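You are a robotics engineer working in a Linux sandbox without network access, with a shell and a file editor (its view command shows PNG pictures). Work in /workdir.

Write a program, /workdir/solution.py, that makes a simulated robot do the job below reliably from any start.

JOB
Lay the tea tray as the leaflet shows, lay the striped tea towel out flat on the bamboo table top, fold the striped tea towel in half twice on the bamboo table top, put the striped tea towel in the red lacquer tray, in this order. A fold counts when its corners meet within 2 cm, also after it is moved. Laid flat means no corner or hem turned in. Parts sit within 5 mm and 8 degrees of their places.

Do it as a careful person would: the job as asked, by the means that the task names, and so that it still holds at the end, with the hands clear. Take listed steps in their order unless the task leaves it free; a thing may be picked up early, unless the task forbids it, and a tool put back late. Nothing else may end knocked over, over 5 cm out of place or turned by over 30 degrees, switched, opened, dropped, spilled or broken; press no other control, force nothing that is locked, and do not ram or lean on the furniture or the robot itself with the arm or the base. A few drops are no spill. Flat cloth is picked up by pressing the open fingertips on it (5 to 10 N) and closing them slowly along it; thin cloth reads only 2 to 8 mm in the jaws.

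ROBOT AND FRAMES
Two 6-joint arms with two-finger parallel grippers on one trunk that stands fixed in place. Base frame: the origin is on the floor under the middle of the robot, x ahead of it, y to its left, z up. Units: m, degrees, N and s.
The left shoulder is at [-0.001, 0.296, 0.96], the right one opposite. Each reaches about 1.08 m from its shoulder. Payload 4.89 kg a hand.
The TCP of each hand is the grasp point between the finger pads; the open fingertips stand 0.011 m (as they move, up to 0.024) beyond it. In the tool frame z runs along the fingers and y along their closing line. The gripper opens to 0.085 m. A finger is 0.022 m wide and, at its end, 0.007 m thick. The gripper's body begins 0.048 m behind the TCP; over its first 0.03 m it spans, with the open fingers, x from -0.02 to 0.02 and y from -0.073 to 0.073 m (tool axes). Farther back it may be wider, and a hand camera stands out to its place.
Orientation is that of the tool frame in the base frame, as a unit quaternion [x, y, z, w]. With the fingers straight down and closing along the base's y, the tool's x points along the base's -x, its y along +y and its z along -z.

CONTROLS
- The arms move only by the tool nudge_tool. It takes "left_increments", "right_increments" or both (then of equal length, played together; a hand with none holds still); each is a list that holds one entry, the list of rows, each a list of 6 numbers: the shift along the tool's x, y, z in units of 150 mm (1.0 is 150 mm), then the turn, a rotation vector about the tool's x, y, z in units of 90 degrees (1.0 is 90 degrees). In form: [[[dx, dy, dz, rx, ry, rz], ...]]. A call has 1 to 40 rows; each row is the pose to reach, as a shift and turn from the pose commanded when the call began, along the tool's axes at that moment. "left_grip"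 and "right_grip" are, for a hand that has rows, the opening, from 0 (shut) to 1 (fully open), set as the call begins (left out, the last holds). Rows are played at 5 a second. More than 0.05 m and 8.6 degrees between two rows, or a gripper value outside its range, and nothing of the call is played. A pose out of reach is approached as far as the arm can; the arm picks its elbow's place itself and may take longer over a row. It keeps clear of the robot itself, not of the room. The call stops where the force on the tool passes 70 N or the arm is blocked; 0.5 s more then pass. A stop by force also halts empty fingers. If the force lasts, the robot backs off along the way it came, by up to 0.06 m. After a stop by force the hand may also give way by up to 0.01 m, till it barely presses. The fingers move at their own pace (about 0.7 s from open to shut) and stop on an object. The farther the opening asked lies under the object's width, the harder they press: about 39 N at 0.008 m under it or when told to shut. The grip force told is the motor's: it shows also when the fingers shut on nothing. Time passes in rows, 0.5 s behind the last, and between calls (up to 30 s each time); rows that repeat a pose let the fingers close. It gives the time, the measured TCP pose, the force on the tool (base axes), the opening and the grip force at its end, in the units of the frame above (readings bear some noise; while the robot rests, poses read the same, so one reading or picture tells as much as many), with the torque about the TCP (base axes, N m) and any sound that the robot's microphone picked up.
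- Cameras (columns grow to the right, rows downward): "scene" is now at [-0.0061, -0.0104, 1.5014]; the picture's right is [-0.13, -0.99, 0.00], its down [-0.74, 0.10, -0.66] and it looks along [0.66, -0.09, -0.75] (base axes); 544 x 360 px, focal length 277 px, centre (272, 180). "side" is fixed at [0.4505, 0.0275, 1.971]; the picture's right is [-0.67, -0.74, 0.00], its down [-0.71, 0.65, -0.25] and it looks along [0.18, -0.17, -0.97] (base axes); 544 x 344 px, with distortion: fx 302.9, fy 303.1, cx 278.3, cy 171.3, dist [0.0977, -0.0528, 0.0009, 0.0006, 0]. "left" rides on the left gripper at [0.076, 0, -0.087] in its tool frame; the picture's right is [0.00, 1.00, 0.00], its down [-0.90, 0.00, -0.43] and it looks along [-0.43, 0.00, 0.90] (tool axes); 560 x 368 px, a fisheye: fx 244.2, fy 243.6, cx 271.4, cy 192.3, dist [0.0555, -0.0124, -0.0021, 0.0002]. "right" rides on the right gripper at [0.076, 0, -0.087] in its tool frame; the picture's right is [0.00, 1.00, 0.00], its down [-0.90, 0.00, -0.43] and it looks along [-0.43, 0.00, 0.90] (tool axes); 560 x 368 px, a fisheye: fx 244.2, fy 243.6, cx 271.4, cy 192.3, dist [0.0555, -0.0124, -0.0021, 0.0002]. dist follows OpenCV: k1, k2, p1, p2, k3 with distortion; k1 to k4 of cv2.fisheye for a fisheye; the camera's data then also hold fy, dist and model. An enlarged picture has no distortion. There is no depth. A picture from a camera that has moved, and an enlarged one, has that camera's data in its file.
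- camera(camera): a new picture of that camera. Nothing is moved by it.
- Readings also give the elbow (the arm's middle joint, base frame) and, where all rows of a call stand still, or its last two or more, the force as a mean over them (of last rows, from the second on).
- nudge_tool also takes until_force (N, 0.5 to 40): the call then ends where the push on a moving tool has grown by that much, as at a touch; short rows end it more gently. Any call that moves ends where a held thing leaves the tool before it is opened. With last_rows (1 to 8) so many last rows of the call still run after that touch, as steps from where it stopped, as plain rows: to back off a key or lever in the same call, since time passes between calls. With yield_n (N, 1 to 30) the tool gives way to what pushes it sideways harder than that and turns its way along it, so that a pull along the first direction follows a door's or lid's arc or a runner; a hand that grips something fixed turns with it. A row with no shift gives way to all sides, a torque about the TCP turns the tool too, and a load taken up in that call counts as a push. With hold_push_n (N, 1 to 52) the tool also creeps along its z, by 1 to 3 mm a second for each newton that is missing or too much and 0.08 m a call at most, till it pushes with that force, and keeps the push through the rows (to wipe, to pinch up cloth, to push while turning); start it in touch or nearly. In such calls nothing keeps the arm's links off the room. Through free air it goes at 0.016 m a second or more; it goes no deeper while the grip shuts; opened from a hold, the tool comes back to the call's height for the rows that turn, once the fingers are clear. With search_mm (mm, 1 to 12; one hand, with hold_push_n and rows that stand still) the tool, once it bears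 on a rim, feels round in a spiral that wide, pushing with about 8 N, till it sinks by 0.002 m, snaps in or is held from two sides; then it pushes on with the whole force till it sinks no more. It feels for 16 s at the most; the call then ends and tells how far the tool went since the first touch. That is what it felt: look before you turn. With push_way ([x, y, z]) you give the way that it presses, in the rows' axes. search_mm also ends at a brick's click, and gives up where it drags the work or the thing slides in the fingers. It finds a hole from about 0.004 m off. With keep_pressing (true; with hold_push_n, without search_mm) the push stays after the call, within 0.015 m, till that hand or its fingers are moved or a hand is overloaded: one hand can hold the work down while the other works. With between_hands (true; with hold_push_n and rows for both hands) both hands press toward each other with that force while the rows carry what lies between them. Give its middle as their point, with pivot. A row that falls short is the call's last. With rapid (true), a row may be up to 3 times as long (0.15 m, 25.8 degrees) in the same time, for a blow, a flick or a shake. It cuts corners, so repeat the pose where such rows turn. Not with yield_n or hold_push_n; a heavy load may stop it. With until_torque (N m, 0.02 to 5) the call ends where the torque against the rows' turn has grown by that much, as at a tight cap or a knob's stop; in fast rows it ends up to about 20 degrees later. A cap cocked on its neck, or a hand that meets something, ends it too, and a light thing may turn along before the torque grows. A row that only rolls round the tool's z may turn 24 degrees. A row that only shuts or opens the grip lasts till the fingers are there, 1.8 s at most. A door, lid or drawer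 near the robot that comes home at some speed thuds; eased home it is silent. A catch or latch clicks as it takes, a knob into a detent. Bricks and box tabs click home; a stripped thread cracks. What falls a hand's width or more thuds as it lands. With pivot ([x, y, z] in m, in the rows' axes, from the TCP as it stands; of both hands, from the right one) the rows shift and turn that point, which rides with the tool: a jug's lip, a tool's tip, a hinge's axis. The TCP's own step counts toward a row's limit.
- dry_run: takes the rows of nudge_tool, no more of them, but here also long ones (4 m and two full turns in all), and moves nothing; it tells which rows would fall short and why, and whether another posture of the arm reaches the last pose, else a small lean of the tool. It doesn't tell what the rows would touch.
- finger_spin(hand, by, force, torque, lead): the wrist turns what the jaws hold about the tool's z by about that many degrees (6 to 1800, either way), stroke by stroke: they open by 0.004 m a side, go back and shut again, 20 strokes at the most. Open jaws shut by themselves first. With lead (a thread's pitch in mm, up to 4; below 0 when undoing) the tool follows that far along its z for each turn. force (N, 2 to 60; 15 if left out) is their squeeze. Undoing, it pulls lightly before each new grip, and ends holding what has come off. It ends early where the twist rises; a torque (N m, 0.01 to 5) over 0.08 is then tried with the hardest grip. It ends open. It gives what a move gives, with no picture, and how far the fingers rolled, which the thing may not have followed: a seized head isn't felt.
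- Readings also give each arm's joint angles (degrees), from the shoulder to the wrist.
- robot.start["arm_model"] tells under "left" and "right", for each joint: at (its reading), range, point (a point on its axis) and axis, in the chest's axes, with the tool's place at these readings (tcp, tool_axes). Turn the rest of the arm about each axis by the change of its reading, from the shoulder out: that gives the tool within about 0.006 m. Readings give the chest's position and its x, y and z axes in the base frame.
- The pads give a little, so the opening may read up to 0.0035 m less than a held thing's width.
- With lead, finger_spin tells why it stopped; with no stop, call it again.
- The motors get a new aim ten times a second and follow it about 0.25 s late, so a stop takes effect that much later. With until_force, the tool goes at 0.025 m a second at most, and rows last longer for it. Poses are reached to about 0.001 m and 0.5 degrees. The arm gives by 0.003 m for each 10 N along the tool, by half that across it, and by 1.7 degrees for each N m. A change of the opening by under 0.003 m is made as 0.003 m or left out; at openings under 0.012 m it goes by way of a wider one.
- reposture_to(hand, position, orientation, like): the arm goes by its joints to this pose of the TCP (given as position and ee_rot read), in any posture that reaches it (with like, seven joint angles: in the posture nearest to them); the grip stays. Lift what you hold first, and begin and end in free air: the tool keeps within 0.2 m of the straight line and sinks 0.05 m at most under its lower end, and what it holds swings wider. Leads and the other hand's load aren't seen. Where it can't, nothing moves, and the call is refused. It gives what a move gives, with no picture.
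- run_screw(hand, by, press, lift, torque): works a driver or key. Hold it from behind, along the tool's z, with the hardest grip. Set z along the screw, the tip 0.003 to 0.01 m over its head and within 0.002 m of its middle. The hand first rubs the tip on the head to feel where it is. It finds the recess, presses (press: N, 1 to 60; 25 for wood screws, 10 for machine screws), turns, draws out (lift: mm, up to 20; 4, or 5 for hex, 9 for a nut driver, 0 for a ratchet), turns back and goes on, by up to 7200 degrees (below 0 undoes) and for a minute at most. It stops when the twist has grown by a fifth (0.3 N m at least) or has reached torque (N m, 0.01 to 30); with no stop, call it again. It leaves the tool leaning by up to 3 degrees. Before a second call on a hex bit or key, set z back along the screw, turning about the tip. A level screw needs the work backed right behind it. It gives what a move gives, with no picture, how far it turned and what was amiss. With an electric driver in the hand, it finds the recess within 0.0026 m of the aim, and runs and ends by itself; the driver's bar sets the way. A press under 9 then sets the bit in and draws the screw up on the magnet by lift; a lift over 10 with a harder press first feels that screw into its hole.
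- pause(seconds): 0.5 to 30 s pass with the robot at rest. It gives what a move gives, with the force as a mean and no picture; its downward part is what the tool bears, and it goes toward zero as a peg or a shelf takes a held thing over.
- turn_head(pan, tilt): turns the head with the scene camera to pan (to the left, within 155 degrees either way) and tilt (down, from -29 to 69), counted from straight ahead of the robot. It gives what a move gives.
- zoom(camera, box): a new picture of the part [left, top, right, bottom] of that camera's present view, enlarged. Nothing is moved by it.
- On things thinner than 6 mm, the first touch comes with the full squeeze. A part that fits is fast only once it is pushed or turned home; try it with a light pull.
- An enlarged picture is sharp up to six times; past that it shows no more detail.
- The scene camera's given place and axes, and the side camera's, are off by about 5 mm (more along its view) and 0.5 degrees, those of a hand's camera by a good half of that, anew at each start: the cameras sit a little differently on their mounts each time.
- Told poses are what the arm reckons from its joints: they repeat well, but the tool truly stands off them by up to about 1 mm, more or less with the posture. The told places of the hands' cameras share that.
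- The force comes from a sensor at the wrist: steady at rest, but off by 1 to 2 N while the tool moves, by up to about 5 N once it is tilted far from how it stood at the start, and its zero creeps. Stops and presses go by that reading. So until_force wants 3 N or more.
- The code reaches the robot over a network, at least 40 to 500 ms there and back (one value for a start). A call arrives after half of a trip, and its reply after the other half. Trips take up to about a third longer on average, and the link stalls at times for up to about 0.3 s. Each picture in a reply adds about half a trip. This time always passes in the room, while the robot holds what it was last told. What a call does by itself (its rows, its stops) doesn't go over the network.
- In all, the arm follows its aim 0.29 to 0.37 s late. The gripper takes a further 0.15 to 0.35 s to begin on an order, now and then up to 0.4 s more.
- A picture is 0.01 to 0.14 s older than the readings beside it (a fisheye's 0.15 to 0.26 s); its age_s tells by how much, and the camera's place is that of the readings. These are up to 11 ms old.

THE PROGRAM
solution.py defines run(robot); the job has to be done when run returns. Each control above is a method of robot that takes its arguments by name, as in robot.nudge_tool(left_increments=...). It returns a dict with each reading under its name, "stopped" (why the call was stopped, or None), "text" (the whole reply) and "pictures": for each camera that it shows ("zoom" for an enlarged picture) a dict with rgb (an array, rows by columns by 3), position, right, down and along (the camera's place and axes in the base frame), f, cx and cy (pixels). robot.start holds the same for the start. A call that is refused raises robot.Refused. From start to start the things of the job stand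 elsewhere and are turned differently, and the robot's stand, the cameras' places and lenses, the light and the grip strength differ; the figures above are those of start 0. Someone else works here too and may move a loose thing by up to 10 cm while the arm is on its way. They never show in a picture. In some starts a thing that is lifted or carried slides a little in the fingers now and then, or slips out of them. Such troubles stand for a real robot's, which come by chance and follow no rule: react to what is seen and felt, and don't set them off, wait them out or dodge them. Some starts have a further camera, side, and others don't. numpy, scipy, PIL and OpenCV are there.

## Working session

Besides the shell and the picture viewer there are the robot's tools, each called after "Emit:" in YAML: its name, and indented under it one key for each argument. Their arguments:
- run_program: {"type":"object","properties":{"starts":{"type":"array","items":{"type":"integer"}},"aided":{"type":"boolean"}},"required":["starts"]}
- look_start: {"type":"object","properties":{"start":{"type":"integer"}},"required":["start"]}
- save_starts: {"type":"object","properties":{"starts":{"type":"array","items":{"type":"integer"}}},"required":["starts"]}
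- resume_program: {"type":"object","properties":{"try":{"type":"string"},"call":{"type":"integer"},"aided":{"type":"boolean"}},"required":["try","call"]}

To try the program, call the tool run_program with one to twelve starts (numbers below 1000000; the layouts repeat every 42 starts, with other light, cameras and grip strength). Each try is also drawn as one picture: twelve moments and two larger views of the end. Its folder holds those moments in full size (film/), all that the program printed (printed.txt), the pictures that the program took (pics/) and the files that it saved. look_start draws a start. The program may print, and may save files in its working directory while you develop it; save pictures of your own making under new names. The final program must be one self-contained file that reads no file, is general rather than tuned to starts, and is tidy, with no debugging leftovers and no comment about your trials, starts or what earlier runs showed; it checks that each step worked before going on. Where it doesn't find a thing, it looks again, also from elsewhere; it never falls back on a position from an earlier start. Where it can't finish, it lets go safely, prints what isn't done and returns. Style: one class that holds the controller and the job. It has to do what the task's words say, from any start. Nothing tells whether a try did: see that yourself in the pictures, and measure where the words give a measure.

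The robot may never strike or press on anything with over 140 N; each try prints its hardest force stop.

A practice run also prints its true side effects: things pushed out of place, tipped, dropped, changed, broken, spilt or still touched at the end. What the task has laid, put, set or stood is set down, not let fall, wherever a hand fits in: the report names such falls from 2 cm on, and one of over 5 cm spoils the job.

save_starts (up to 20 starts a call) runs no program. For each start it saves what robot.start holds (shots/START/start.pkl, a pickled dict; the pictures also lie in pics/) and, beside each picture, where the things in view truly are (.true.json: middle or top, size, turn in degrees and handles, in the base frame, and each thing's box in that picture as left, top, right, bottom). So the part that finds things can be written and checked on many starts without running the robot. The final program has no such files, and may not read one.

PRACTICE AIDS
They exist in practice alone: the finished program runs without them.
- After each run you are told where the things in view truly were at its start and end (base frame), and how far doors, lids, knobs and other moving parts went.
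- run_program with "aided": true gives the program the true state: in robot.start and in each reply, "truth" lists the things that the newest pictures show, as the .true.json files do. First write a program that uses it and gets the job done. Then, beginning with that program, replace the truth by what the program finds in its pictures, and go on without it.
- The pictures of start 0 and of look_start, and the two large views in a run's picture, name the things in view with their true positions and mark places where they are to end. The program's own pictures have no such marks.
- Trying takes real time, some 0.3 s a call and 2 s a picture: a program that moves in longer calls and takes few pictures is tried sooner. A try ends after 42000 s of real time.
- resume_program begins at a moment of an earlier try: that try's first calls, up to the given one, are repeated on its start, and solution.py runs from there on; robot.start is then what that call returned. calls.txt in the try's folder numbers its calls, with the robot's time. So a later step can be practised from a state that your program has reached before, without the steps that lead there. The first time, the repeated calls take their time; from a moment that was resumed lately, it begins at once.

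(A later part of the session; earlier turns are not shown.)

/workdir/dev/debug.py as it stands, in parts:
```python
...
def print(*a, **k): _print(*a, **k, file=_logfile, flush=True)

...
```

```bash
cd /workdir; cat src/20_vision.py src/30_clothvision.py
```

```text
def project(pic, points):
    """Pixels at which a picture shows points of the base frame."""
    d = np.asarray(points, float) - pic["position"]
    x, y, z = d @ pic["right"], d @ pic["down"], d @ pic["along"]
    if pic.get("model") == "fisheye":
        r = np.maximum(np.hypot(x, y), 1e-9)
        t = np.minimum(np.arctan2(r, z), 1.5)
        scale = t * (1 + sum(k * t ** (2 * i + 2) for i, k in enumerate(pic["dist"]))) / r
    else:
        scale = 1 / np.maximum(z, 1e-3)
    return np.stack([pic["cx"] + pic["f"] * x * scale,
                     pic["cy"] + pic.get("fy", pic["f"]) * y * scale], -1) - 0.5


def finger_blocks(opening):
    """The fingers and the palm as convex blocks of points, in the tool's axes."""
    sections = finger_sections(opening)
    blocks = [[(a * (x + 0.001), side * y, z + 0.002) for z, x, y0, y1 in pair
               for a in (-1, 1) for y in (y0 - 0.003, y1 + 0.004)]
              for side in (-1, 1) for pair in zip(sections, sections[1:])]
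    blocks.append([(x, y, z) for x in (-0.032, 0.034) for y in (-0.04, 0.04) for z in (-0.056, -0.08)])
    return np.array(blocks)


def unhidden(pic, blocks):
    """Mask of the pixels that show the room and not one of the convex blocks."""
    mask = np.ones(pic["rgb"].shape[:2], np.uint8)
    if pic.get("model") == "fisheye":
        mask = cv2.circle(mask * 0, (int(pic["cx"]), int(pic["cy"])), int(1.08 * pic["f"]), 1, -1)
    for block in blocks:
        pixels = np.clip(project(pic, block), -1e4, 1e4)
        cv2.fillConvexPoly(mask, cv2.convexHull(pixels.astype(np.int32)), 0)
    return mask


def wood_colour(rgb, mask):
    """The bamboo's colour in a picture: the reference for all other colours in it."""
    c = rgb[::3, ::3][mask[::3, ::3] > 0].astype(np.float32) + 1
    r, g, b = c.T
    wood = (r > 70) & (g / r > 0.6) & ((g / r < 0.95) | (r > GLARE)) & (b / g < 0.8)
    clear = wood & (r < GLARE)
    if clear.sum() < 50:
        return np.median(c[wood] if wood.any() else c, axis=0)
    return np.median(c[clear] / b[clear, None], axis=0) * np.median(b[wood])


def toned(rgb, mask):
    """A picture's colours as multiples of the bamboo's. Overexposed bamboo gets its own colour back."""
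    tone = (rgb.astype(np.float32) + 1) / wood_colour(rgb, mask)
    green, blue = hues(tone)
    glaring = (rgb[..., 0] > GLARE) & (green > -0.03) & (blue < np.interp(rgb[..., 1], (GLARE - 5, GLARE + 7), (0.15, 0.29)))
    tone[glaring] = tone[glaring, 2:]
    return tone


def sample(pic, points):
    """Colours (as multiples of the bamboo's) at a 2-D array of points, and which of them are in view."""
    uv = np.clip(project(pic, points), -1e4, 1e4).astype(np.float32)
    seen = cv2.remap(pic["mask"], uv, None, cv2.INTER_NEAREST) > 0
    return cv2.remap(pic["tone"], uv, None, cv2.INTER_LINEAR, borderMode=cv2.BORDER_REPLICATE), seen


def grid(centre, half, step, z):
    """A level grid of points; its first index runs along x, its second along y."""
    hx, hy = (np.round(np.broadcast_to(half, 2) / step)).astype(int)
    x, y = np.mgrid[-hx:hx + 1, -hy:hy + 1] * step
    return np.stack([x + centre[0], y + centre[1], np.full(x.shape, z)], -1)


def remounted(pic, mount):
    """The picture with its camera shifted (m) and turned (rad) in the camera's own axes."""
    C = np.stack([pic["right"], pic["down"], pic["along"]], 1)
    right, below, along = (C @ cv2.Rodrigues(mount[3:])[0]).T
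    return {**pic, "position": pic["position"] + C @ mount[:3], "right": right, "down": below, "along": along}


def hues(tone):
    """How much greener than red, and how much bluer than green, a colour is than the bamboo."""
    light = np.log(tone + 0.02)
    return light[..., 1] - light[..., 0], light[..., 2] - light[..., 1]


def clay_share(tone):
    green, blue = hues(tone)
    return np.clip((0.5 * blue - green) / 0.22, 0, 1)


def materials(tone):
    green, blue = hues(tone)
    return {"wood": (np.abs(green) < 0.09) & (blue + green < 0.22) & (blue < 0.16),
            "pale": (green > 0.09) & (green < 0.3) & (blue + green > 0.26),
            "teal": (green > 0.31) & (blue > 0.2),
            "clay": (0.5 * blue - green > 0.12) & (green < -0.04),
            "red": green < -0.2}


def disc(radius):
    n = int(np.ceil(radius))
    return (np.hypot(*np.mgrid[-n:n + 1, -n:n + 1]) <= radius).astype(np.uint8)


def grown(mask, radius):
    change = cv2.dilate if radius > 0 else cv2.erode
    return change(mask.astype(np.uint8), disc(abs(radius))) > 0


def largest(mask, weight=None):
    """The connected part of a mask with the most pixels, or the most weight."""
    labels, count = ndimage.label(mask)
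    sums = np.bincount(labels[mask if weight is None else mask & weight], minlength=count + 1)
    return (labels == sums.argmax()) & mask


def round_spots(mask, points, radius, least, allowed=True):
    """Middles of the round patches of that radius in a mask, the clearest first."""
    step = points[1, 0, 0] - points[0, 0, 0]
    kernels = [disc(r / step).astype(np.float32) for r in (0.9 * radius, radius + 0.004, radius + 0.011)]
    inner, near, far = (cv2.filter2D(mask.astype(np.float32), -1, k) for k in kernels)
    score = (inner / kernels[0].sum() - 0.8 * (far - near) / (kernels[2].sum() - kernels[1].sum())) * allowed
    spots = []
    while score.max() > least:
        spots.append(points.reshape(-1, 3)[score.argmax()])
        score[norm(points - spots[-1]) < 1.7 * radius] = 0
    return spots


def fit_ring(pic, guess, radius, shade, reach=0.012):
    """Finds a level ring across which shade(colour) rises outward: its middle and its radius, or None."""
    step = 0.0005
    points = grid(guess, radius + reach + 0.003, step, guess[2])
    tone, seen = sample(pic, points)
    slopes = np.array(np.gradient(cv2.GaussianBlur(shade(tone), (0, 0), 1.2))) * seen
    slopes /= np.hypot(*slopes) + np.percentile(np.hypot(*slopes), 90) + 1e-6
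    n = int(radius / step) + 5
    way = np.mgrid[-n:n + 1, -n:n + 1] * step / radius
    band = np.exp(-((np.hypot(*way) - 1) * radius / 0.0008) ** 2)
    votes = sum(cv2.filter2D(s, -1, w * band) for s, w in zip(slopes, way))
    centre = points.reshape(-1, 3)[np.argmax(np.where(norm(points - guess) < reach, votes, -np.inf))]

    rays, radii = towards(np.arange(0, 360, 3)), radius + np.arange(-0.003, 0.003, 0.0001)
    tone, seen = sample(pic, centre + radii[:, None] * np.c_[rays, np.zeros(len(rays))][:, None])
    rise = ndimage.gaussian_filter(shade(tone), (0.7, 3), order=(0, 1), mode=("wrap", "nearest"))
    usable = seen.all(1) & (rise.max(1) > 0.25 * np.percentile(rise.max(1), 80))
    if usable.mean() < 0.35:
        return None
    A, found = np.c_[rays, np.ones(len(rays))][usable], radii[rise.argmax(1)][usable]
    fit = vec(0, 0, np.median(found))
    for width in (0.001, 0.0006, 0.0004, 0.0003, 0.0003):
        weight = 1 / (1 + ((found - A @ fit) / width) ** 2)
        fit = np.linalg.lstsq(A * weight[:, None], found * weight, rcond=None)[0]
    if np.sum(np.abs(found - A @ fit) < 0.0005) < max(0.3 * len(rays), 0.55 * seen.all(1).sum()):
        return None
    return centre + vec(fit[:2], 0), fit[2]


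def towel_view(pic, centre, half, front, back=np.inf, height=0.002):
    """The table from above: its points, and which of them are towel, teal cloth, paper, and in view.
    What is pale before the table's front or behind the leaflet's foot is no stripe."""
    points = grid(centre, half, VIEW_STEP, TABLE + height)
    tone, seen = sample(pic, points)
    made = materials(tone)
    teal = grown(grown(made["teal"] & seen & (tone[..., 0] < 0.75), -1), 1)
    green, blue = hues(tone)
    pale = (green > 0.08) & (blue > 0.19) & (blue + green > 0.29) & seen & (points[..., 0] > front)
    cloth = grown(grown(teal | pale & grown(teal, 11) & (points[..., 0] < back - 0.004), 2), -2)
    cloth = grown(grown(ndimage.binary_fill_holes(cloth), -1), 1)
    paper = grown(largest(grown(pale & ~cloth, -4), points[..., 0] > back), 4)
    return {"points": points, "towel": largest(cloth, teal), "teal": teal, "paper": paper, "seen": seen}


def covered(view):
    """The area that the towel covers, as a share of its whole."""
    return view["towel"].sum() * VIEW_STEP ** 2 / TOWEL.prod()


def extent(view):
    """The towel's greatest length as it lies."""
    return np.ptp(view["points"][view["towel"]][:, :2] @ towards(np.arange(0, 180, 10)).T, axis=0).max()


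def outline(view):
    """The towel's outline in even steps, anticlockwise, and where it is the towel's own edge."""
    contours, _ = cv2.findContours(view["towel"].astype(np.uint8), cv2.RETR_EXTERNAL, cv2.CHAIN_APPROX_NONE)
    if not contours or len(contours[0]) < 60:
        return np.zeros((0, 2)), np.zeros(0, bool)
    j, i = contours[0][:, 0].T
    line = ndimage.gaussian_filter1d(view["points"][i, j, :2], 1.0, axis=0, mode="wrap")
    own = ndimage.binary_erosion(view["seen"], iterations=3)[i, j]
    along = vec(0, np.cumsum(norm(np.diff(line, axis=0))))
    even = np.arange(0, along[-1], VIEW_STEP)
    return np.stack([np.interp(even, along, c) for c in line.T], 1), np.interp(even, along, own) > 0.5


def stripe_edges(view, inside):
    """The stripes' edges within a mask, as complex numbers: the squares of the tone's slopes."""
    gx, gy = np.gradient(cv2.GaussianBlur(view["teal"].astype(np.float32), (0, 0), 1.5))
    return ((gx + 1j * gy) ** 2)[inside]


def stripe_heading(view, centre, radius):
    """Which way the stripes run about a point."""
    inside = grown(view["towel"], -3) & (norm(view["points"][..., :2] - centre[:2]) < radius)
    return np.angle(stripe_edges(view, inside).sum(), deg=True) / 2 + 90


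def rucked(view):
    """Whether stripes bend or break off well inside the outline, as they do where the top layer is out of place."""
    edges = stripe_edges(view, grown(view["towel"], -8))
    askew = np.abs(np.angle(edges * edges.sum().conj(), deg=True)) > 50
    return np.sqrt(np.abs(edges[askew])).sum() * VIEW_STEP > 0.02


def find_tips(view):
    """The points of the outline as (tip, inward way, flaw); a true corner lying flat has a flaw under 1.
    The tip is where the hems meet, even if the cloth is curled there."""
    line, own = outline(view)
    before, after = (np.roll(line, k, axis=0) - line for k in (22, -22))
    angles = (heading(before.T) - heading(after.T)) % 360
    tips, steps = [], np.arange(12, 32)
    for i in np.flatnonzero((angles < 135) & (angles == ndimage.minimum_filter1d(angles, 31, mode="wrap"))):
        arms = [(i + side * steps) % len(line) for side in (-1, 1)]
        if not own[i] or own[np.hstack(arms)].mean() < 0.7:
            continue
        fits = [np.polyfit(steps, line[arm], 1) for arm in arms]
        (a, p), (b, q) = [(unit(slope), start) for slope, start in fits]
        bent = max(norm(np.vander(steps, 2) @ fit - line[arm]).max() for fit, arm in zip(fits, arms))
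        meeting = p + a * np.linalg.lstsq(np.c_[a, -b], q - p, rcond=None)[0][0]
        blunt, inward = norm(meeting - line).min(), unit(a + b)
        flaws = (abs((heading(a) - heading(b)) % 360 - 90) / 20, bent / 0.003, blunt / 0.015)
        tips.append((meeting if blunt < 0.014 else line[i], inward, norm(flaws)))
    return tips


def end_of(view, line, way):
    """The towel's outermost point in some way, and the way from there into the cloth."""
    tip = line[np.argmax(line @ way)]
    cloth = view["points"][view["towel"]][:, :2]
    return tip, unit(cloth[norm(cloth - tip) < 0.05].mean(0) - tip)


def plain_length(view, start, way):
    """How far a narrow band runs from a point before it meets a stripe or leaves the cloth."""
    band = np.arange(0.01, 0.15, VIEW_STEP)[:, None, None] * towards(way) + np.outer((-0.004, 0.004), towards(way + 90))
    cells = np.moveaxis((start + band - view["points"][0, 0, :2]) / VIEW_STEP, -1, 0)
    return VIEW_STEP * np.cumprod(ndimage.map_coordinates(view["teal"], cells, order=0).all(1)).sum()


def short_edges(view):
    """The short edges that lie open behind a doubled towel, the clearest first; no stripe crosses them.
    For each: the hand for its corner, the corner, the ways along it and into the cloth, and its other end."""
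    (line, _), edges = outline(view), []
    for tip, middle, flaw in find_tips(view):
        for hand in HANDS:
            along, inward = towards(heading(middle) + 45 * SIDE[hand] * np.array([1, -1]))
            plain = max(plain_length(view, tip + depth * inward, heading(along) + askew)
                        for depth in (0.02, 0.026) for askew in (-8, 0, 8))
            beside = (np.abs((line - tip) @ inward) < 0.07) & (norm(line - tip) < TOWEL[1] + 0.02)
            end = end_of(view, line[beside], along - 0.3 * inward)
            lacking = abs(norm(end[0] - tip) - TOWEL[1])
            crossing = wrap(stripe_heading(view, tip + 0.08 * along + 0.02 * inward, 0.04) - heading(along), 180)
            if flaw < 2 and tip[0] > line[:, 0].mean() and (plain > 0.07 or abs(crossing) < 25) and lacking < 0.08:
                edges.append((flaw + 20 * lacking - 10 * plain, hand, tip, along, inward, end))
    return [edge[1:] for edge in sorted(edges, key=lambda edge: edge[0])]


def lies_open(view):
    """Whether most of the towel is spread, with its stripes running across the table's depth."""
    middle = view["points"][view["towel"]].mean(0)
    return covered(view) > 0.65 and abs(wrap(stripe_heading(view, middle, 0.12) - 90, 180)) < 30


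def edge_ends(view, way):
    """For each hand, its corner of the edge that faces that way: (tip, way along the hem, way inward)."""
    (line, _), tips, ends = outline(view), find_tips(view), {}
    turn = wrap(stripe_heading(view, line.mean(0), 0.12) - 90, 180)
    for hand in HANDS:
        outward = towards(heading(way + SIDE[hand] * Y) + turn)
        end = line[np.argmax(line @ outward)]
        near = [t for t in tips if norm(t[0] - end) < 0.025 and t[1] @ outward < -0.9]
        tip, inward, _ = min(near + [(end, -outward, 3.0)], key=lambda t: t[2])
        ends[hand] = (tip, *towards(heading(inward) + 45 * SIDE[hand] * way[0] * np.array([1, -1])))
    return ends


def fit_sheet(view):
    """The four corners of the towel as it lies (near right, far right, far left, near left), and the
    largest distance between its outline and the straight sides, away from the corners."""
    line, own = outline(view)
    if len(line) == 0 or own.mean() < 0.9:
        return None
    box = cv2.boxPoints(cv2.minAreaRect(line.astype(np.float32))).astype(float)
    corners = box[np.argsort(heading((box - box.mean(0)).T))]
    for _ in range(2):
        sides = []
        nearest = side_distances(line, corners).argmin(0)
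        for k in range(4):
            if np.sum(nearest == k) < 10:
                return None
            sides.append(cv2.fitLine(1000 * line[nearest == k], cv2.DIST_HUBER, 0, 0.01, 0.001).reshape(2, 2))
        corners = np.array([p + a * np.linalg.lstsq(np.c_[a, -b], q - p, rcond=None)[0][0]
                            for (a, p), (b, q) in zip(np.roll(sides, 1, axis=0), sides)]) / 1000
    plain = line[norm(line - corners[:, None]).min(0) > 0.04]
    return corners, np.percentile(vec(0, side_distances(plain, corners).min(0)), 99)


def lies_as(view, size, slack=0.016, blunt=0.013, over=(0.012, 0.012)):
    """The towel's corners if it covers a neat rectangle of that size (along x, along y), else None."""
    sheet, uneven = fit_sheet(view) or (None, np.inf)
    if uneven > slack or corner_gaps(view, sheet).max() > blunt or rucked(view):
        return None
    excess = norm(np.roll(sheet, -1, axis=0) - sheet) - np.tile(size, 2)
    return sheet if -slack < excess.min() and (excess < np.tile(over, 2)).all() else None


def corner_gaps(view, sheet):
    """How far the cloth stays from each corner; a curled one leaves a gap."""
    return norm(outline(view)[0] - sheet[:, None]).min(1)


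def side_distances(points, corners):
    sides = (np.roll(corners, -1, axis=0) - corners)[:, None]
    offsets = points - corners[:, None]
    share = np.clip((offsets * sides).sum(-1) / (sides ** 2).sum(-1), 0, 1)
    return norm(offsets - share[..., None] * sides)


def find_red_tray(pic, centre):
    """The red tray's middle and the heading of its length, or None."""
    points = grid(centre, 0.35, VIEW_STEP, TABLE + RED_RIM)
    tone, seen = sample(pic, points)
    red = largest(grown(grown(grown(materials(tone)["red"] & seen, 3), -6), 3))
    if red.sum() < 0.25 * RED_TRAY.prod() / VIEW_STEP ** 2:
        return None
    middle, size, angle = cv2.minAreaRect(points[red][:, :2].astype(np.float32))
    if np.abs(np.sort(size)[::-1] - RED_TRAY).max() > 0.015:
        return None
    return np.array(middle), wrap(angle + 90 * (size[0] < size[1]), 180)


def depth_in(red_tray, points):
    """How far inside the red tray's outline points lie."""
    middle, turn = red_tray
    return (RED_TRAY / 2 - np.abs((points[..., :2] - middle) @ rot(Z, turn)[:2, :2])).min(-1)
```

```bash
cd /workdir; cat dev/hooks.py; cat dev/debug.py; cat dev/e25.py; cat dev/mk.sh
```

```text
V={}; LIMIT=4800
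trace('lower_part','take_part','set_part_down','locate','inspect_tray','hang_taut','take_ends','lay_doubled','take_short_edge','take_edge','draw_over_edge','lay_flat','stroke_out','take_outermost','put_leaflet_back','put_towel_down','put_in_tray','settle_in_tray','find_red_tray','lay_tea_tray')
_brief=brief
def brief(v): return 'view' if isinstance(v,dict) and 'towel' in v else _brief(v)
def carry(s,*a,**k):
    try: TeaJob.carry(s,*a,**k)
    finally: s.snap('carry')
def pinch(s,p,*a,**k):
    n=s.n
    try: TeaJob.pinch(s,p,*a,**k)
    finally: s.log('pinch',brief(p),'retry' if s.n-n>5+5*k.get('layered',0) else '',[s.opening(h) for h in p])
    if 'layered' in k or 'force' in k: peek(s,'pinched',list(p),.06)
def slip_off(s,hands,by):
    peek(s,'laid',hands,.09); TeaJob.slip_off(s,hands,by)
def survey(s,*a):
    old,s.tag=s.tag,'survey'; v=TeaJob.survey(s,*a); s.tag=old; return v
Dev.carry=carry; Dev.pinch=pinch; Dev.survey=survey; Dev.slip_off=slip_off; _lies=lies_as
def lies_as(view,size,*tol,**k):
    r=fit_sheet(view); ok=_lies(view,size,*tol,**k); S.cloth('check%d'%round(np.log2(TOWEL.prod()/size.prod())))
    S.log('SHEET',ok is not None,r and (np.round(1000*norm(r[0]-np.roll(r[0],-1,0))).tolist(),brief(r[1]),np.round(1000*norm(outline(view)[0]-r[0][:,None]).min(1)).tolist()),'area %.3f'%(view['towel'].sum()*VIEW_STEP**2/size.prod())); checkpoint(S)
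    if time.time()-S.t0>LIMIT and size.prod()>.1: raise KeyError('time')
    return ok
def peek(s,tag,hands=('right',),r=.07):
    old,s.tag=s.tag,tag
    for h in hands: s.look(h,s.tip(h),r)
    s.tag=old; s.cloth(tag); s.log('   tips',[np.round(1000*(s.tip(h)-(s.front,s.wall,TABLE))).tolist() for h in HANDS],[s.now[h+'_force'] for h in HANDS])
def meet(s,tag):
    c=np.array(s.truth['striped tea towel'][0]['own_corners']); d=norm(c[:,None]-c)[np.triu_indices(4,1)]
    s.log('MEET',tag,np.round(1000*d).astype(int).tolist())
def scoop(s,c):
    try: TeaJob.scoop(s,c)
    finally: peek(s,'faces',list(c),.06)
Dev.scoop=scoop


import time, pickle, traceback
np.set_printoptions(precision=4, suppress=True, linewidth=200)
class Dev(TeaJob):
    def __init__(s, robot):
        s.t0 = time.time(); s.n = 0; s.truth = {}; s.tag = ''
        s.note(robot.start)
        super().__init__(robot)
    def note(s, r):
        names = {t['name'] for t in r.get('truth', [])}
        for n in names: s.truth[n] = [t for t in r['truth'] if t['name'] == n]
    def call(s, name, **kw):
        r = super().call(name, **kw); s.n += 1; s.note(r)
        if r.get('stopped') and 'as much as was asked' not in r['stopped']: s.log('STOP', r['stopped'])
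        for k in r:
            if 'sound' in k or 'heard' in k or 'short' in k: s.log(k, r[k])
        return r
    def log(s, *a): print(f"[{s.n}|{s.now['time_s']:.0f}s|{time.time()-s.t0:.0f}]", *a)
    def look(s, hand, *a, **k): return s.keep(super().look(hand, *a, **k), hand)
    def look_ahead(self, at, radius):
        """An enlarged picture of a spot from the head's camera."""
        wide = self.first["pictures"]["scene"]
        size = np.array(wide["rgb"].shape[1::-1])
        half = wide["f"] * radius / norm(at - wide["position"])
        middle = np.clip(project(wide, at), half, size - half)
        pic = self.call("zoom", camera="scene", box=[int(v) for v in vec(middle - half, middle + half)])["pictures"]["zoom"]
        ahead = [b for h in HANDS for b in self.arm_blocks(h) if ((b - pic["position"]) @ pic["along"]).min() > 0.02]
        pic["mask"] = unhidden(pic, ahead)
        pic["tone"] = (pic["rgb"].astype(np.float32) + 1) / wood_colour(pic["rgb"], pic["mask"])
        return self.keep(pic,'scene')

    def gap(s):
        B=[np.vstack([arm_balls(s.arm[h],s.joints(h)),np.c_[s.frame(h)[0]+hand_hull(s.opening(h))@s.frame(h)[1].T,np.zeros(len(hand_hull(0)))]]) for h in HANDS]
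        return (norm(B[0][:,None,:3]-B[1][None,:,:3])-B[0][:,3:]-B[1][:,3]).min()
    def play(s, rows, grip=None, **o):
        r=super().play(rows,grip,**o)
        for h,p in rows.items():
            e=norm(s.at(h)[:3]-p[-1][:3])
            if e>.008 and not o: s.log('SHORT',h,brief(p[-1]),brief(s.at(h)),[(k,v) for k,v in s.now.items() if 'reach' in k],s.joints(h).round())
        if s.gap()<.015: s.log('GAP',s.gap())
        return r
    def cloth(s,tag):
        t=s.truth.get('striped tea towel')
        if t: s.log('TOWEL',tag,np.round((np.array(t[0]['own_corners'])-(s.front,s.wall,TABLE))*1000).astype(int).tolist(),t[0]['lies_open'],t[0]['top_z'],[s.opening(h) for h in HANDS])
    def snap(s,tag,z=.82):
        old,s.tag=s.tag,'snap'; s.look_ahead(vec(s.front+.17,s.wall+.5,z),.36); s.tag=old; s.cloth(tag)
    def keep(s, pic, hand):
        d = {k: v for k, v in pic.items() if k not in ('tone','rgb','mask')}
        d.update(png=cv2.imencode('.png',np.dstack([pic['rgb'],pic['mask']]))[1], truth=dict(s.truth), hand=hand, tag=s.tag, now={k:v for k,v in s.now.items() if k not in('pictures','truth')})
        pickle.dump(d, open(f'look{s.n:03d}.pkl', 'wb'))
        return pic

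def brief(v):
    if isinstance(v, dict): return 'pic' if 'rgb' in v else {k: brief(x) for k, x in v.items()}
    if isinstance(v, np.ndarray): return v.round(4).tolist() if v.size <= 12 else f'arr{v.shape}'
    if isinstance(v, (list, tuple)): return [brief(x) for x in v[:8]]
    if isinstance(v, (float, np.floating)): return round(float(v), 4)
    if isinstance(v, np.bool_): return bool(v)
    return v
def trace(*names):
    for name in names:
        def wrapit(name=name):
            f = getattr(TeaJob, name)
            def g(s, *a, **k):
                old, s.tag = s.tag, name
                r = f(s, *a, **k); s.tag = old
                s.log(name, brief(a), '->', brief(r)); return r
            setattr(Dev, name, g)
        wrapit()
def tracef(*names):
    for name in names:
        def wrapit(name=name):
            f = globals()[name]
            def g(*a, **k):
                r = f(*a, **k); print('   ', name, brief(a), '->', brief(r)); return r
            globals()[name] = g
        wrapit()
_logfile = open('log.txt', 'w')
_print = print
def print(*a, **k): _print(*a, **k, file=_logfile, flush=True)

import base64, zlib, types
def checkpoint(s, name=''):
    d = {k: v for k, v in s.__dict__.items() if k not in ('robot', 'first', 'now', 't0')}
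    pickle.dump(d, open(f'state{s.n:03d}.pkl', 'wb')); s.log('CHECKPOINT', s.n, name)
def resumed(robot):
    first, state = pickle.loads(zlib.decompress(base64.b64decode(BLOB)))
    s = Dev(types.SimpleNamespace(start=first)); s.robot = robot; s.__dict__.update(state)
    s.call('pause', seconds=0.5)
    return s
LIMIT=5400
def closeup(s,spot):
    old,s.tag=s.tag,'close'
    s.rest('right')
    s.travel({'left':s.leaned('left',vec(spot[0]+.056,spot[1],TABLE+.1))},TABLE+.09,grip=OPEN)
    s.look('left',vec(spot,TABLE+.008),.045); s.tag=old; s.cloth('close')
def second_fold(s,sheet):
    r=TeaJob.second_fold(s,sheet); closeup(s,r[2]-(.012,.012)); return r
Dev.second_fold=second_fold
def press(s,poses,force,**k):
    TeaJob.press(s,poses,force,**k); s.log('   push',force,[s.now[h+'_force'][2] for h in poses])
Dev.press=press
def run(robot):
    global S
    s=S=Dev(robot)
    try:
        s.work(); s.log('END')
        m,t=s.red_tray; closeup(s,m+rot(Z,t)[:2,:2]@(.06,.075))
    except Exception: print(traceback.format_exc())
cd /workdir; cat src/[0-8]*.py dev/debug.py dev/hooks.py $1 > solution.py; python3 -c "import ast;ast.parse(open('solution.py').read())"
```

```bash
cd /workdir; python3 dev/f5.py 059 | cut -c1-1500; python3 dev/f6.py 059 | cut -c1-400
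```

```text
61: TEA@92 D O F flat@150 h7 h7 h6 q11 q12 q14 q14 q16 TEA@260 **END@261 1161s**
     
84: TEA@92 D O F flat@150 s flat@161 h15X [176: the fold came out uneven.] p p D O D O D O D O D O F D O F flat@420 s flat@431 h14 h14 h14 h14 h14 q25/14 q22/14 q26/14 q19/14 TEA@551 **END@552 3749s**
     
85: TEA@92 D O D O D p D p D O F flat@266 h9 h9 h8 q21/19 q21/19 q21/21 q22/21 [363: the fingers missed the towel's end.] p p p p p D p D O F flat@517 h14 h14 h14 h14 q16 q14X [591: the fold came out uneven.] p p D O D O D O D O KeyError: 'time'
110: TEA@104 D O F flat@162 s flat@173 O F flat@211 s flat@222 D [243: the towel has left the fingers.] p D O F flat@312 s flat@323 O F flat@361 s D O F flat@425 s s D O F flat@497 s O F flat@546 s D O F [607: the towel would not lie flat.] p flat@612 h33/32 h33/32 h25/25 q69/69X [664: the fold came out uneven.] p p D O F flat@735 s flat@746 h27/26 h27/27 h26/26 h27/27 q146/144X [808: the fold came out uneven.] p KeyError: 'time'
128: TEA@88 D O F O F flat@184 s D O F D O F flat@301 s s s flat@328 D O F flat@381 s s O F D O D O [504: the towel has left the fingers.] p D O F flat@568 s flat@579 O F [614: the towel would not lie flat.] p flat@619 s s flat@638 O F O F flat@714 s D [746: the towel has left the fingers.] p D O KeyError: 'time'
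136: TEA@93 D O F flat@151 s flat@162 h14 h7 h7 q15 q16/13 q21/9 q13X [257: the towel came to lie untidily in the] p p p p p D O D D p p [434: the fingers got no hold of the towel.] p p p D O F O F flat@556 h7 h7 h12 q13 q19/14X [620: the fold came out uneven.] p p p D O F flat@704 h8 h9 h10 q24/24X [756: the fold came out uneven.] p p KeyError: 'time'
141: TEA@93 D O F flat@151 s O [183: the towel has left the fingers.] p D O D O D O D O F flat@337 s s flat@356 h14 h13 h15 q10X [408: the fold came out uneven.] p p D O D O [492: the towel has left the fingers.] p D O F flat@556 [562: the towel has left the fingers.] p p p D O F flat@667 s flat@678 h7 h8 h9 q22/15 q21/14 q22/17 q13 TEA@779 **END@780 5363s**
     
145: TEA@92 D O F flat@150 h17/17 h17/17 h17/17 q14 q13 q19/14 q18/13 q14 TEA@260 **END@261 1160s**
     
168: TEA@126 D p D O F O F D O F D O F D O D O F O F [485: the towel has left the fingers.] p D O F D O F D O F [651: the towel would not lie flat.] p O F O F D O F D O KeyError: 'time'
179: TEA@160 D O D O F flat@248 s flat@259 h16 h16 h16 q9X [311: the fold came out uneven.] p p p D O F flat@402 s flat@413 h17/12 h20/13 h18/12 q14 q27/23X [477: the fold came out uneven.] p p p D p D O D O D p D p D p D p D p D O D O F KeyError: 'time'
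188: TEA@92 D O F flat@150 s s s flat@177 O F flat@215 s s flat@234 h12 h12 h12 q48/48X [286: the fold came out uneven.] p p p p p D p D O D p D p p p p p D p D O F O F flat@673 s s flat@692 D KeyError: 'time'
199: TEA@107 D O D O D O F O F flat@263 h4 h4X [288: the fold came out uneven.] p p p D O F O F D O F flat@477 h13 h14X [502: the fold came out uneven.] p p D p D O D O F flat@631 h7 h5 h16/8 q17/8 q16 q25/5 q21/10 TEA@732 **END@733 4843s**
     
059_61: (97 23cm 20%) D36/23:35 (112 45cm 40%) O29/39 (127 45cm 93%) F (150 46cm 99%FLAT)
059_84: (97 25cm 22%) D37/33:37 (112 46cm 48%) O22/22 (127 46cm 89%) F (150 46cm 100%FLAT) st (161 46cm 100%FLAT) ! (180 35cm 51%) s22 (194 42cm 49%) D30/30:41 (209 42cm 38%) O22/22 (224 44cm 48%) D33/22:42 (239 44cm 51%) O30/19 (254 45cm 82%) D22/15:42 (269 34cm 44%) O48/59 (284 38cm 45%) D33/30:37 (299 39cm 48%) O33/19 (314 43cm 85%) D19/41:40 (329 42cm 47%) O33/22 (344 44cm 87%) F (367 44cm 90%
059_85: (97 24cm 24%) D47/25:35 (112 43cm 39%) O55/47 (127 43cm 51%) D36/32:40 (142 45cm 46%) O36/32 (157 46cm 54%) D44/32:41 (172 45cm 45%) t29 (185 36cm 34%) D36/47:37 (200 46cm 32%) t29 (213 44cm 31%) D25/29:43 (228 46cm 45%) O25/29 (243 45cm 82%) F (266 46cm 100%FLAT) ! (368 22cm 24%) s21 (389 29cm 35%) t25 (402 26cm 28%) s25 (423 31cm 31%) t21 (436 32cm 33%) D44/55:29 (451 36cm 36%) t21 (464 
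059_110: (109 24cm 22%) D48/68:34 (124 42cm 37%) O24/24 (139 44cm 93%) F (162 46cm 99%FLAT) st (173 46cm 99%FLAT) O28/24 (188 44cm 91%) F (211 46cm 100%FLAT) st (222 45cm 99%FLAT) D36/56:42 (237 44cm 52%) ! (254 35cm 28%) D40/40:37 (269 43cm 48%) O28/68 (284 42cm 83%) F (312 45cm 98%FLAT) st (323 45cm 97%FLAT) O24/24 (338 43cm 91%) F (361 46cm 100%FLAT) st (372 45cm 97%) D32/32:42 (387 45cm 52%) O
059_128: (93 24cm 21%) D65/68:35 (108 43cm 40%) O65/31 (123 45cm 94%) F (146 46cm 99%) O29/23 (161 44cm 93%) F (184 46cm 99%FLAT) st (195 46cm 100%) D16/21:43 (210 43cm 51%) O39/88 (225 45cm 95%) F (248 44cm 93%) D31/29:39 (263 45cm 51%) O23/31 (278 43cm 91%) F (301 46cm 99%FLAT) st st st (328 46cm 99%FLAT) D23/29:42 (343 46cm 51%) O23/39 (358 44cm 81%) F (381 46cm 99%FLAT) st st (400 46cm 99%) O2
059_136: (98 25cm 27%) D40/32:33 (113 43cm 39%) O61/29 (128 45cm 96%) F (151 46cm 100%FLAT) st (162 46cm 100%FLAT) ! (261 17cm 13%) s25 (277 27cm 23%) t25 (295 23cm 19%) s55 (309 17cm 13%) t29 (322 26cm 26%) D15/29:28 (337 32cm 34%) O44/80 (352 37cm 59%) D32/29:30 (367 36cm 58%) D21/47:30 (382 30cm 36%) t29 (395 31cm 31%) s40 (421 27cm 30%) ! (438 27cm 30%) t47 (451 32cm 31%) s21 (465 34cm 36%) D2
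059_141: (98 25cm 25%) D40/64:35 (113 44cm 38%) O29/48 (128 45cm 86%) F (151 46cm 98%FLAT) st (162 45cm 91%) O56/29 (177 45cm 96%) ! (194 43cm 39%) D24/32:43 (209 41cm 44%) O67/24 (224 45cm 51%) D35/35:42 (239 45cm 49%) O45/32 (254 45cm 48%) D29/32:41 (269 45cm 43%) O61/24 (284 45cm 46%) D35/48:42 (299 45cm 47%) O24/24 (314 46cm 91%) F (337 46cm 99%FLAT) st st (356 46cm 100%FLAT) ! (412 22cm 24%) 
059_145: (97 23cm 20%) D32/23:38 (112 46cm 46%) O65/40 (127 45cm 89%) F (150 46cm 100%FLAT)
059_168: (131 25cm 22%) D40/32:36 (146 44cm 40%) t23 (159 36cm 31%) D40/32:37 (174 44cm 50%) O23/23 (189 46cm 98%) F (212 46cm 100%) O44/23 (227 44cm 91%) F (250 46cm 99%) D27/23:43 (265 48cm 52%) O23/32 (280 45cm 91%) F (303 46cm 99%) D32/23:43 (318 48cm 52%) O36/32 (333 46cm 92%) F (356 46cm 99%) D17/21:43 (371 39cm 50%) O32/21 (386 44cm 75%) D27/21:40 (401 45cm 51%) O36/27 (416 44cm 86%) F (439
059_179: (165 24cm 24%) D49/41:34 (180 43cm 42%) O32/35 (195 44cm 52%) D41/23:41 (210 45cm 47%) O29/29 (225 45cm 83%) F (248 46cm 99%FLAT) st (259 46cm 99%FLAT) ! (315 22cm 23%) s29 (336 29cm 37%) t17 (349 40cm 40%) D23/23:43 (364 47cm 48%) O29/29 (379 46cm 84%) F (402 46cm 99%FLAT) st (413 46cm 99%FLAT) ! (481 23cm 27%) s41 (495 31cm 33%) t32 (508 34cm 33%) D20/29:39 (523 40cm 49%) t20 (541 41cm 
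059_188: (97 23cm 23%) D57/45:36 (112 45cm 53%) O27/33 (127 46cm 93%) F (150 46cm 100%FLAT) st st st (177 46cm 100%FLAT) O27/27 (192 44cm 92%) F (215 46cm 101%FLAT) st st (234 46cm 101%FLAT) ! (290 23cm 26%) s72 (316 24cm 22%) t63 (329 20cm 22%) s63 (357 25cm 25%) t45 (370 25cm 25%) D39/45:24 (385 30cm 29%) t15 (398 34cm 39%) D33/27:21 (413 34cm 56%) O39/27 (428 43cm 79%) D39/24:39 (443 43cm 43%) 
059_199: (112 23cm 24%) D44/24:34 (127 43cm 42%) O44/40 (142 44cm 82%) D24/20:40 (157 40cm 48%) O24/29 (172 41cm 53%) D33/44:31 (187 39cm 67%) O35/20 (202 46cm 96%) F (225 46cm 100%) O64/24 (240 45cm 93%) F (263 46cm 101%FLAT) ! (292 34cm 51%) s24 (320 27cm 33%) t24 (333 38cm 36%) D29/40:43 (348 46cm 44%) O24/53 (363 45cm 82%) F (386 46cm 99%) O29/44 (401 46cm 97%) F (424 46cm 100%) D24/24:43 (439
```

```bash
cd /workdir; cat dev/t42.py; cat dev/lg.sh; cat dev/lk2.py; cat dev/t50.py; ls runs | tail -30
```

```text
exec(open('/workdir/dev/util.py').read())
ims=[];names=[]
d='/workdir/runs/'+sys.argv[1].replace('_','_start')
s=pickle.load(open(sorted(glob.glob(d+'/state*.pkl'))[0],'rb')); F=s['front']
lo,hi=(int(a) for a in sys.argv[2:4])
for f in sorted(glob.glob(d+'/look*.pkl')):
    n=int(f[-7:-4])
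    if not lo<=n<=hi: continue
    p=lookpic(f)
    if p.get('tag')!='survey': continue
    pts=grid(vec(F+.23,s['lane']+.03),(.27,.28),.002,TABLE)
    uv=project(p,pts).astype(np.float32); im=cv2.remap(p['rgb'],uv,None,cv2.INTER_LINEAR).copy()
    i=int((s['back']-pts[0,0,0])/.002); im[i,::3]=(255,0,0)
    if 'striped tea towel' in p['truth']:
        for c in p['truth']['striped tea towel'][0]['own_corners']:
            cv2.circle(im,tuple(np.round((np.array(c[:2])-pts[0,0,:2])/.002).astype(int)[::-1].tolist()),3,(255,0,255),1)
    ims.append(im[::-1,::-1].copy()); names.append('%d'%n)
montage(ims,'view/m.jpg',int(sys.argv[4]) if len(sys.argv)>4 else 5,1.0,names)
# lg.sh run lo hi : compact log
awk -F'[[|]' -v a=$2 -v b=${3:-9999} '!/^\[/ || ($2>=a && $2<=b)' /workdir/runs/$1/log.txt | grep -v CHECKPOINT | sed 's/\.0\([],]\)/\1/g; s/, / /g; s/|[0-9]*s|[0-9]*\]/]/' | cut -c1-${4:-200}
# usage: lk2.py cols width run:lo-hi ...
exec(open('/workdir/dev/util.py').read())
a=sys.argv; w=int(a[2]); L=[]
for spec in a[3:]:
    r,g=spec.split(':'); lo,hi=map(int,(g.split('-')*2)[:2])
    L+=[lookpic(f) for f in sorted(glob.glob(f'/workdir/runs/{r.replace("_","_start")}/look*.pkl')) if lo<=int(f.split('look')[-1][:-4])<=hi]
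im=lambda p:cv2.resize(p['rgb'],(w,w*p['rgb'].shape[0]//p['rgb'].shape[1]),interpolation=cv2.INTER_AREA)
montage([im(p) for p in L],'view/m.jpg',int(a[1]),1,[p['file'].split('start')[-1][:-4].replace('look','')+' '+p['tag'] for p in L])
# close-ups of the corner stack with true corners
exec(open('/workdir/dev/util.py').read())
ims=[];names=[]
for d in sorted(sum((glob.glob('/workdir/runs/'+a+'_start*') for a in sys.argv[2:]),[])):
    for f in sorted(glob.glob(d+'/look*.pkl')):
        p=pickle.load(open(f,'rb'))
        if p['tag']!='close': continue
        p=lookpic(f)
        if 'striped tea towel' not in p['truth']: continue
        C=np.array(p['truth']['striped tea towel'][0]['own_corners'])
        if C[:,2].min()<.7: continue
        im=p['rgb'].copy()
        for c in C: cv2.circle(im,tuple(project(p,c).round().astype(int).tolist()),4,(255,0,255),-1)
        ims.append(cv2.resize(im,(420,420),interpolation=cv2.INTER_AREA)); names.append(d.split('/')[-1]+f[-8:-4]+' %.0f'%(1000*norm(C[:,None]-C).max()))
montage(ims,'/workdir/view/m.jpg',int(sys.argv[1]),1,names)
052_start6
052_start7
052_start8
052_start9
053_start42
053_start43
053_start44
053_start45
053_start46
053_start47
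053_start52
053_start56
053_start57
053_start59
053_start60
053_start61
059_start110
059_start128
059_start136
059_start141
059_start145
059_start168
059_start179
059_start188
059_start199
059_start61
059_start84
059_start85
060_start168
060_start199
```

```bash
cd /workdir; sh dev/lg.sh 059_start136 162 258 260 | grep -v "push\|tips" | head -70
```

```text
[162] TOWEL check0 [[378 613 11] [26 613 1] [26 318 1] [374 324 1]] 0.99 0.751 [0 0.0851]
[162] SHEET True ([357 288 356 299] 0.0019 [6 4 2 3]) area 0.999
[166] pinch {'left': [0.6371 0.0071 0.7658 -90.4267 -0 -0] 'right': [0.6353 -0.2464 0.7658 89.5733 0 0]}  [0.0021 0.0025]
[168] TOWEL carry [[-54 617 40] [-75 612 44] [-60 316 34] [-60 336 38]] 0.08 0.953 [0.0021 0.0025]
[170] TOWEL carry [[39 617 1] [44 612 3] [40 315 10] [44 329 9]] 0.5 0.762 [0.0021 0.0025]
[172] TOWEL laid [[39 617 1] [44 612 3] [40 315 10] [44 329 9]] 0.5 0.762 [0.0021 0.0025]
[177] TOWEL check1 [[39 617 1] [43 612 3] [40 316 10] [44 329 9]] 0.52 0.752 [0.022 0.0851]
[177] SHEET True ([179 295 177 307] 0.0022 [6 1 4 3]) area 1.026
[183] STOP stopped in row 9 (left hand): the held thing left the tool; the commanded pose is now the measured one
[183] SHORT left [0.6036 -0.0825 0.7653 -78.5546 -0.0241 -0.5725] [0.6027 -0.0808 0.757 -78.7159 -0.2021 -0.4272] [] [ 32.  48.  80. 128.  90. -46.]
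[187] TOWEL check1 [[329 572 1] [323 568 3] [30 602 11] [35 600 7]] 0.51 0.751 [0.0851 0.0851]
[187] SHEET True ([292 177 304 176] 0.0032 [2 4 3 6]) area 1.006
[197] TOWEL check1 [[281 578 1] [276 574 3] [-20 588 1] [-14 586 0]] 0.52 0.751 [0.0851 0.0851]
[197] SHEET True ([285 176 300 177] 0.0199 [7 4 1 5]) area 0.983
[207] TOWEL faces [[281 578 1] [276 574 3] [-20 582 16] [-15 580 13]] 0.51 0.765 [0.0025 0.0025]
[209] TOWEL carry [[278 580 1] [273 576 3] [264 567 23] [265 564 19]] 0.23 0.777 [0.0025 0.0025]
[214] TOWEL check2 [[278 588 1] [273 585 3] [270 587 8] [268 582 11]] 0.24 0.762 [0.0203 0.0851]
[214] SHEET True ([135 176 136 182] 0.0012 [3 2 2 3]) area 0.935
[217] TOWEL close [[278 588 1] [273 585 3] [270 587 8] [268 582 11]] 0.24 0.762 [0.0847 0.0851]
[222] STOP stopped in row 12 (left hand): the held thing left the tool; the commanded pose is now the measured one
[226] TOWEL check2 [[73 524 1] [77 519 3] [76 518 7] [80 513 11]] 0.24 0.762 [0.0847 0.0851]
[226] SHEET True ([179 135 177 139] 0.0009 [2 3 3 2]) area 0.941
[236] TOWEL check2 [[-20 528 -14] [-21 524 -5] [-23 520 2] [-20 519 5]] 0.23 0.76 [0.0847 0.0851]
[236] SHEET True ([173 136 165 137] 0.0016 [3 3 4 4]) area 0.890
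[238] find_red_tray [] -> [[0.6889 0.2005] -6.3402]
[248] TOWEL faces [[-16 525 25] [-18 526 30] [-20 524 32] [-23 517 31]] 0.23 0.772 [0.0072 0.0851]
[251] TOWEL carry [[329 857 37] [329 859 42] [327 861 43] [319 865 42]] 0.23 0.783 [0.0068 0.0851]
[252] TOWEL laid [[329 857 37] [329 859 42] [327 861 43] [319 865 42]] 0.23 0.783 [0.0068 0.0851]
[257] TOWEL check2 [[345 866 5] [344 869 7] [341 870 7] [337 872 13]] 0.24 0.765 [0.0217 0.0851]
[257] SHEET False ([132 182 134 181] 0.0016 [2 3 5 1]) area 0.935
Taking the towel anew: the towel came to lie untidily in the tray.
[257] put_towel_down [] -> None
Taking the towel anew: the fingers got no hold of the towel.
Taking the towel anew: the fold came out uneven.
Taking the towel anew: the fold came out uneven.
Traceback (most recent call last):
  File "solution.py" line 1873 in run
    s.work(); s.log('END')
    ~~~~~~^^
  File "solution.py" line 1724 in work
    step()
    ~~~~^^
  File "solution.py" line 1710 in put_towel_away
    return self.put_in_tray(self.second_fold(self.first_fold(self.spread_towel(lying))))
                                                             ~~~~~~~~~~~~~~~~~^^^^^^^
  File "solution.py" line 1395 in spread_towel
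    sheet = lies_as(view TOWEL 0.012 0.035)
  File "solution.py" line 1844 in lies_as
    if time.time()-S.t0>LIMIT and size.prod()>.1: raise KeyError('time')
                                                  ^^^^^^^^^^^^^^^^^^^^^^
KeyError: 'time'
```

```bash
cd /workdir; python3 dev/lk2.py 5 330 059_136:195-218 059_179:292-311 059_141:389-408; python3 -c "
from PIL import Image; print(Image.open('/workdir/view/m.jpg').size)"
```

```text
(1650, 1320)
```

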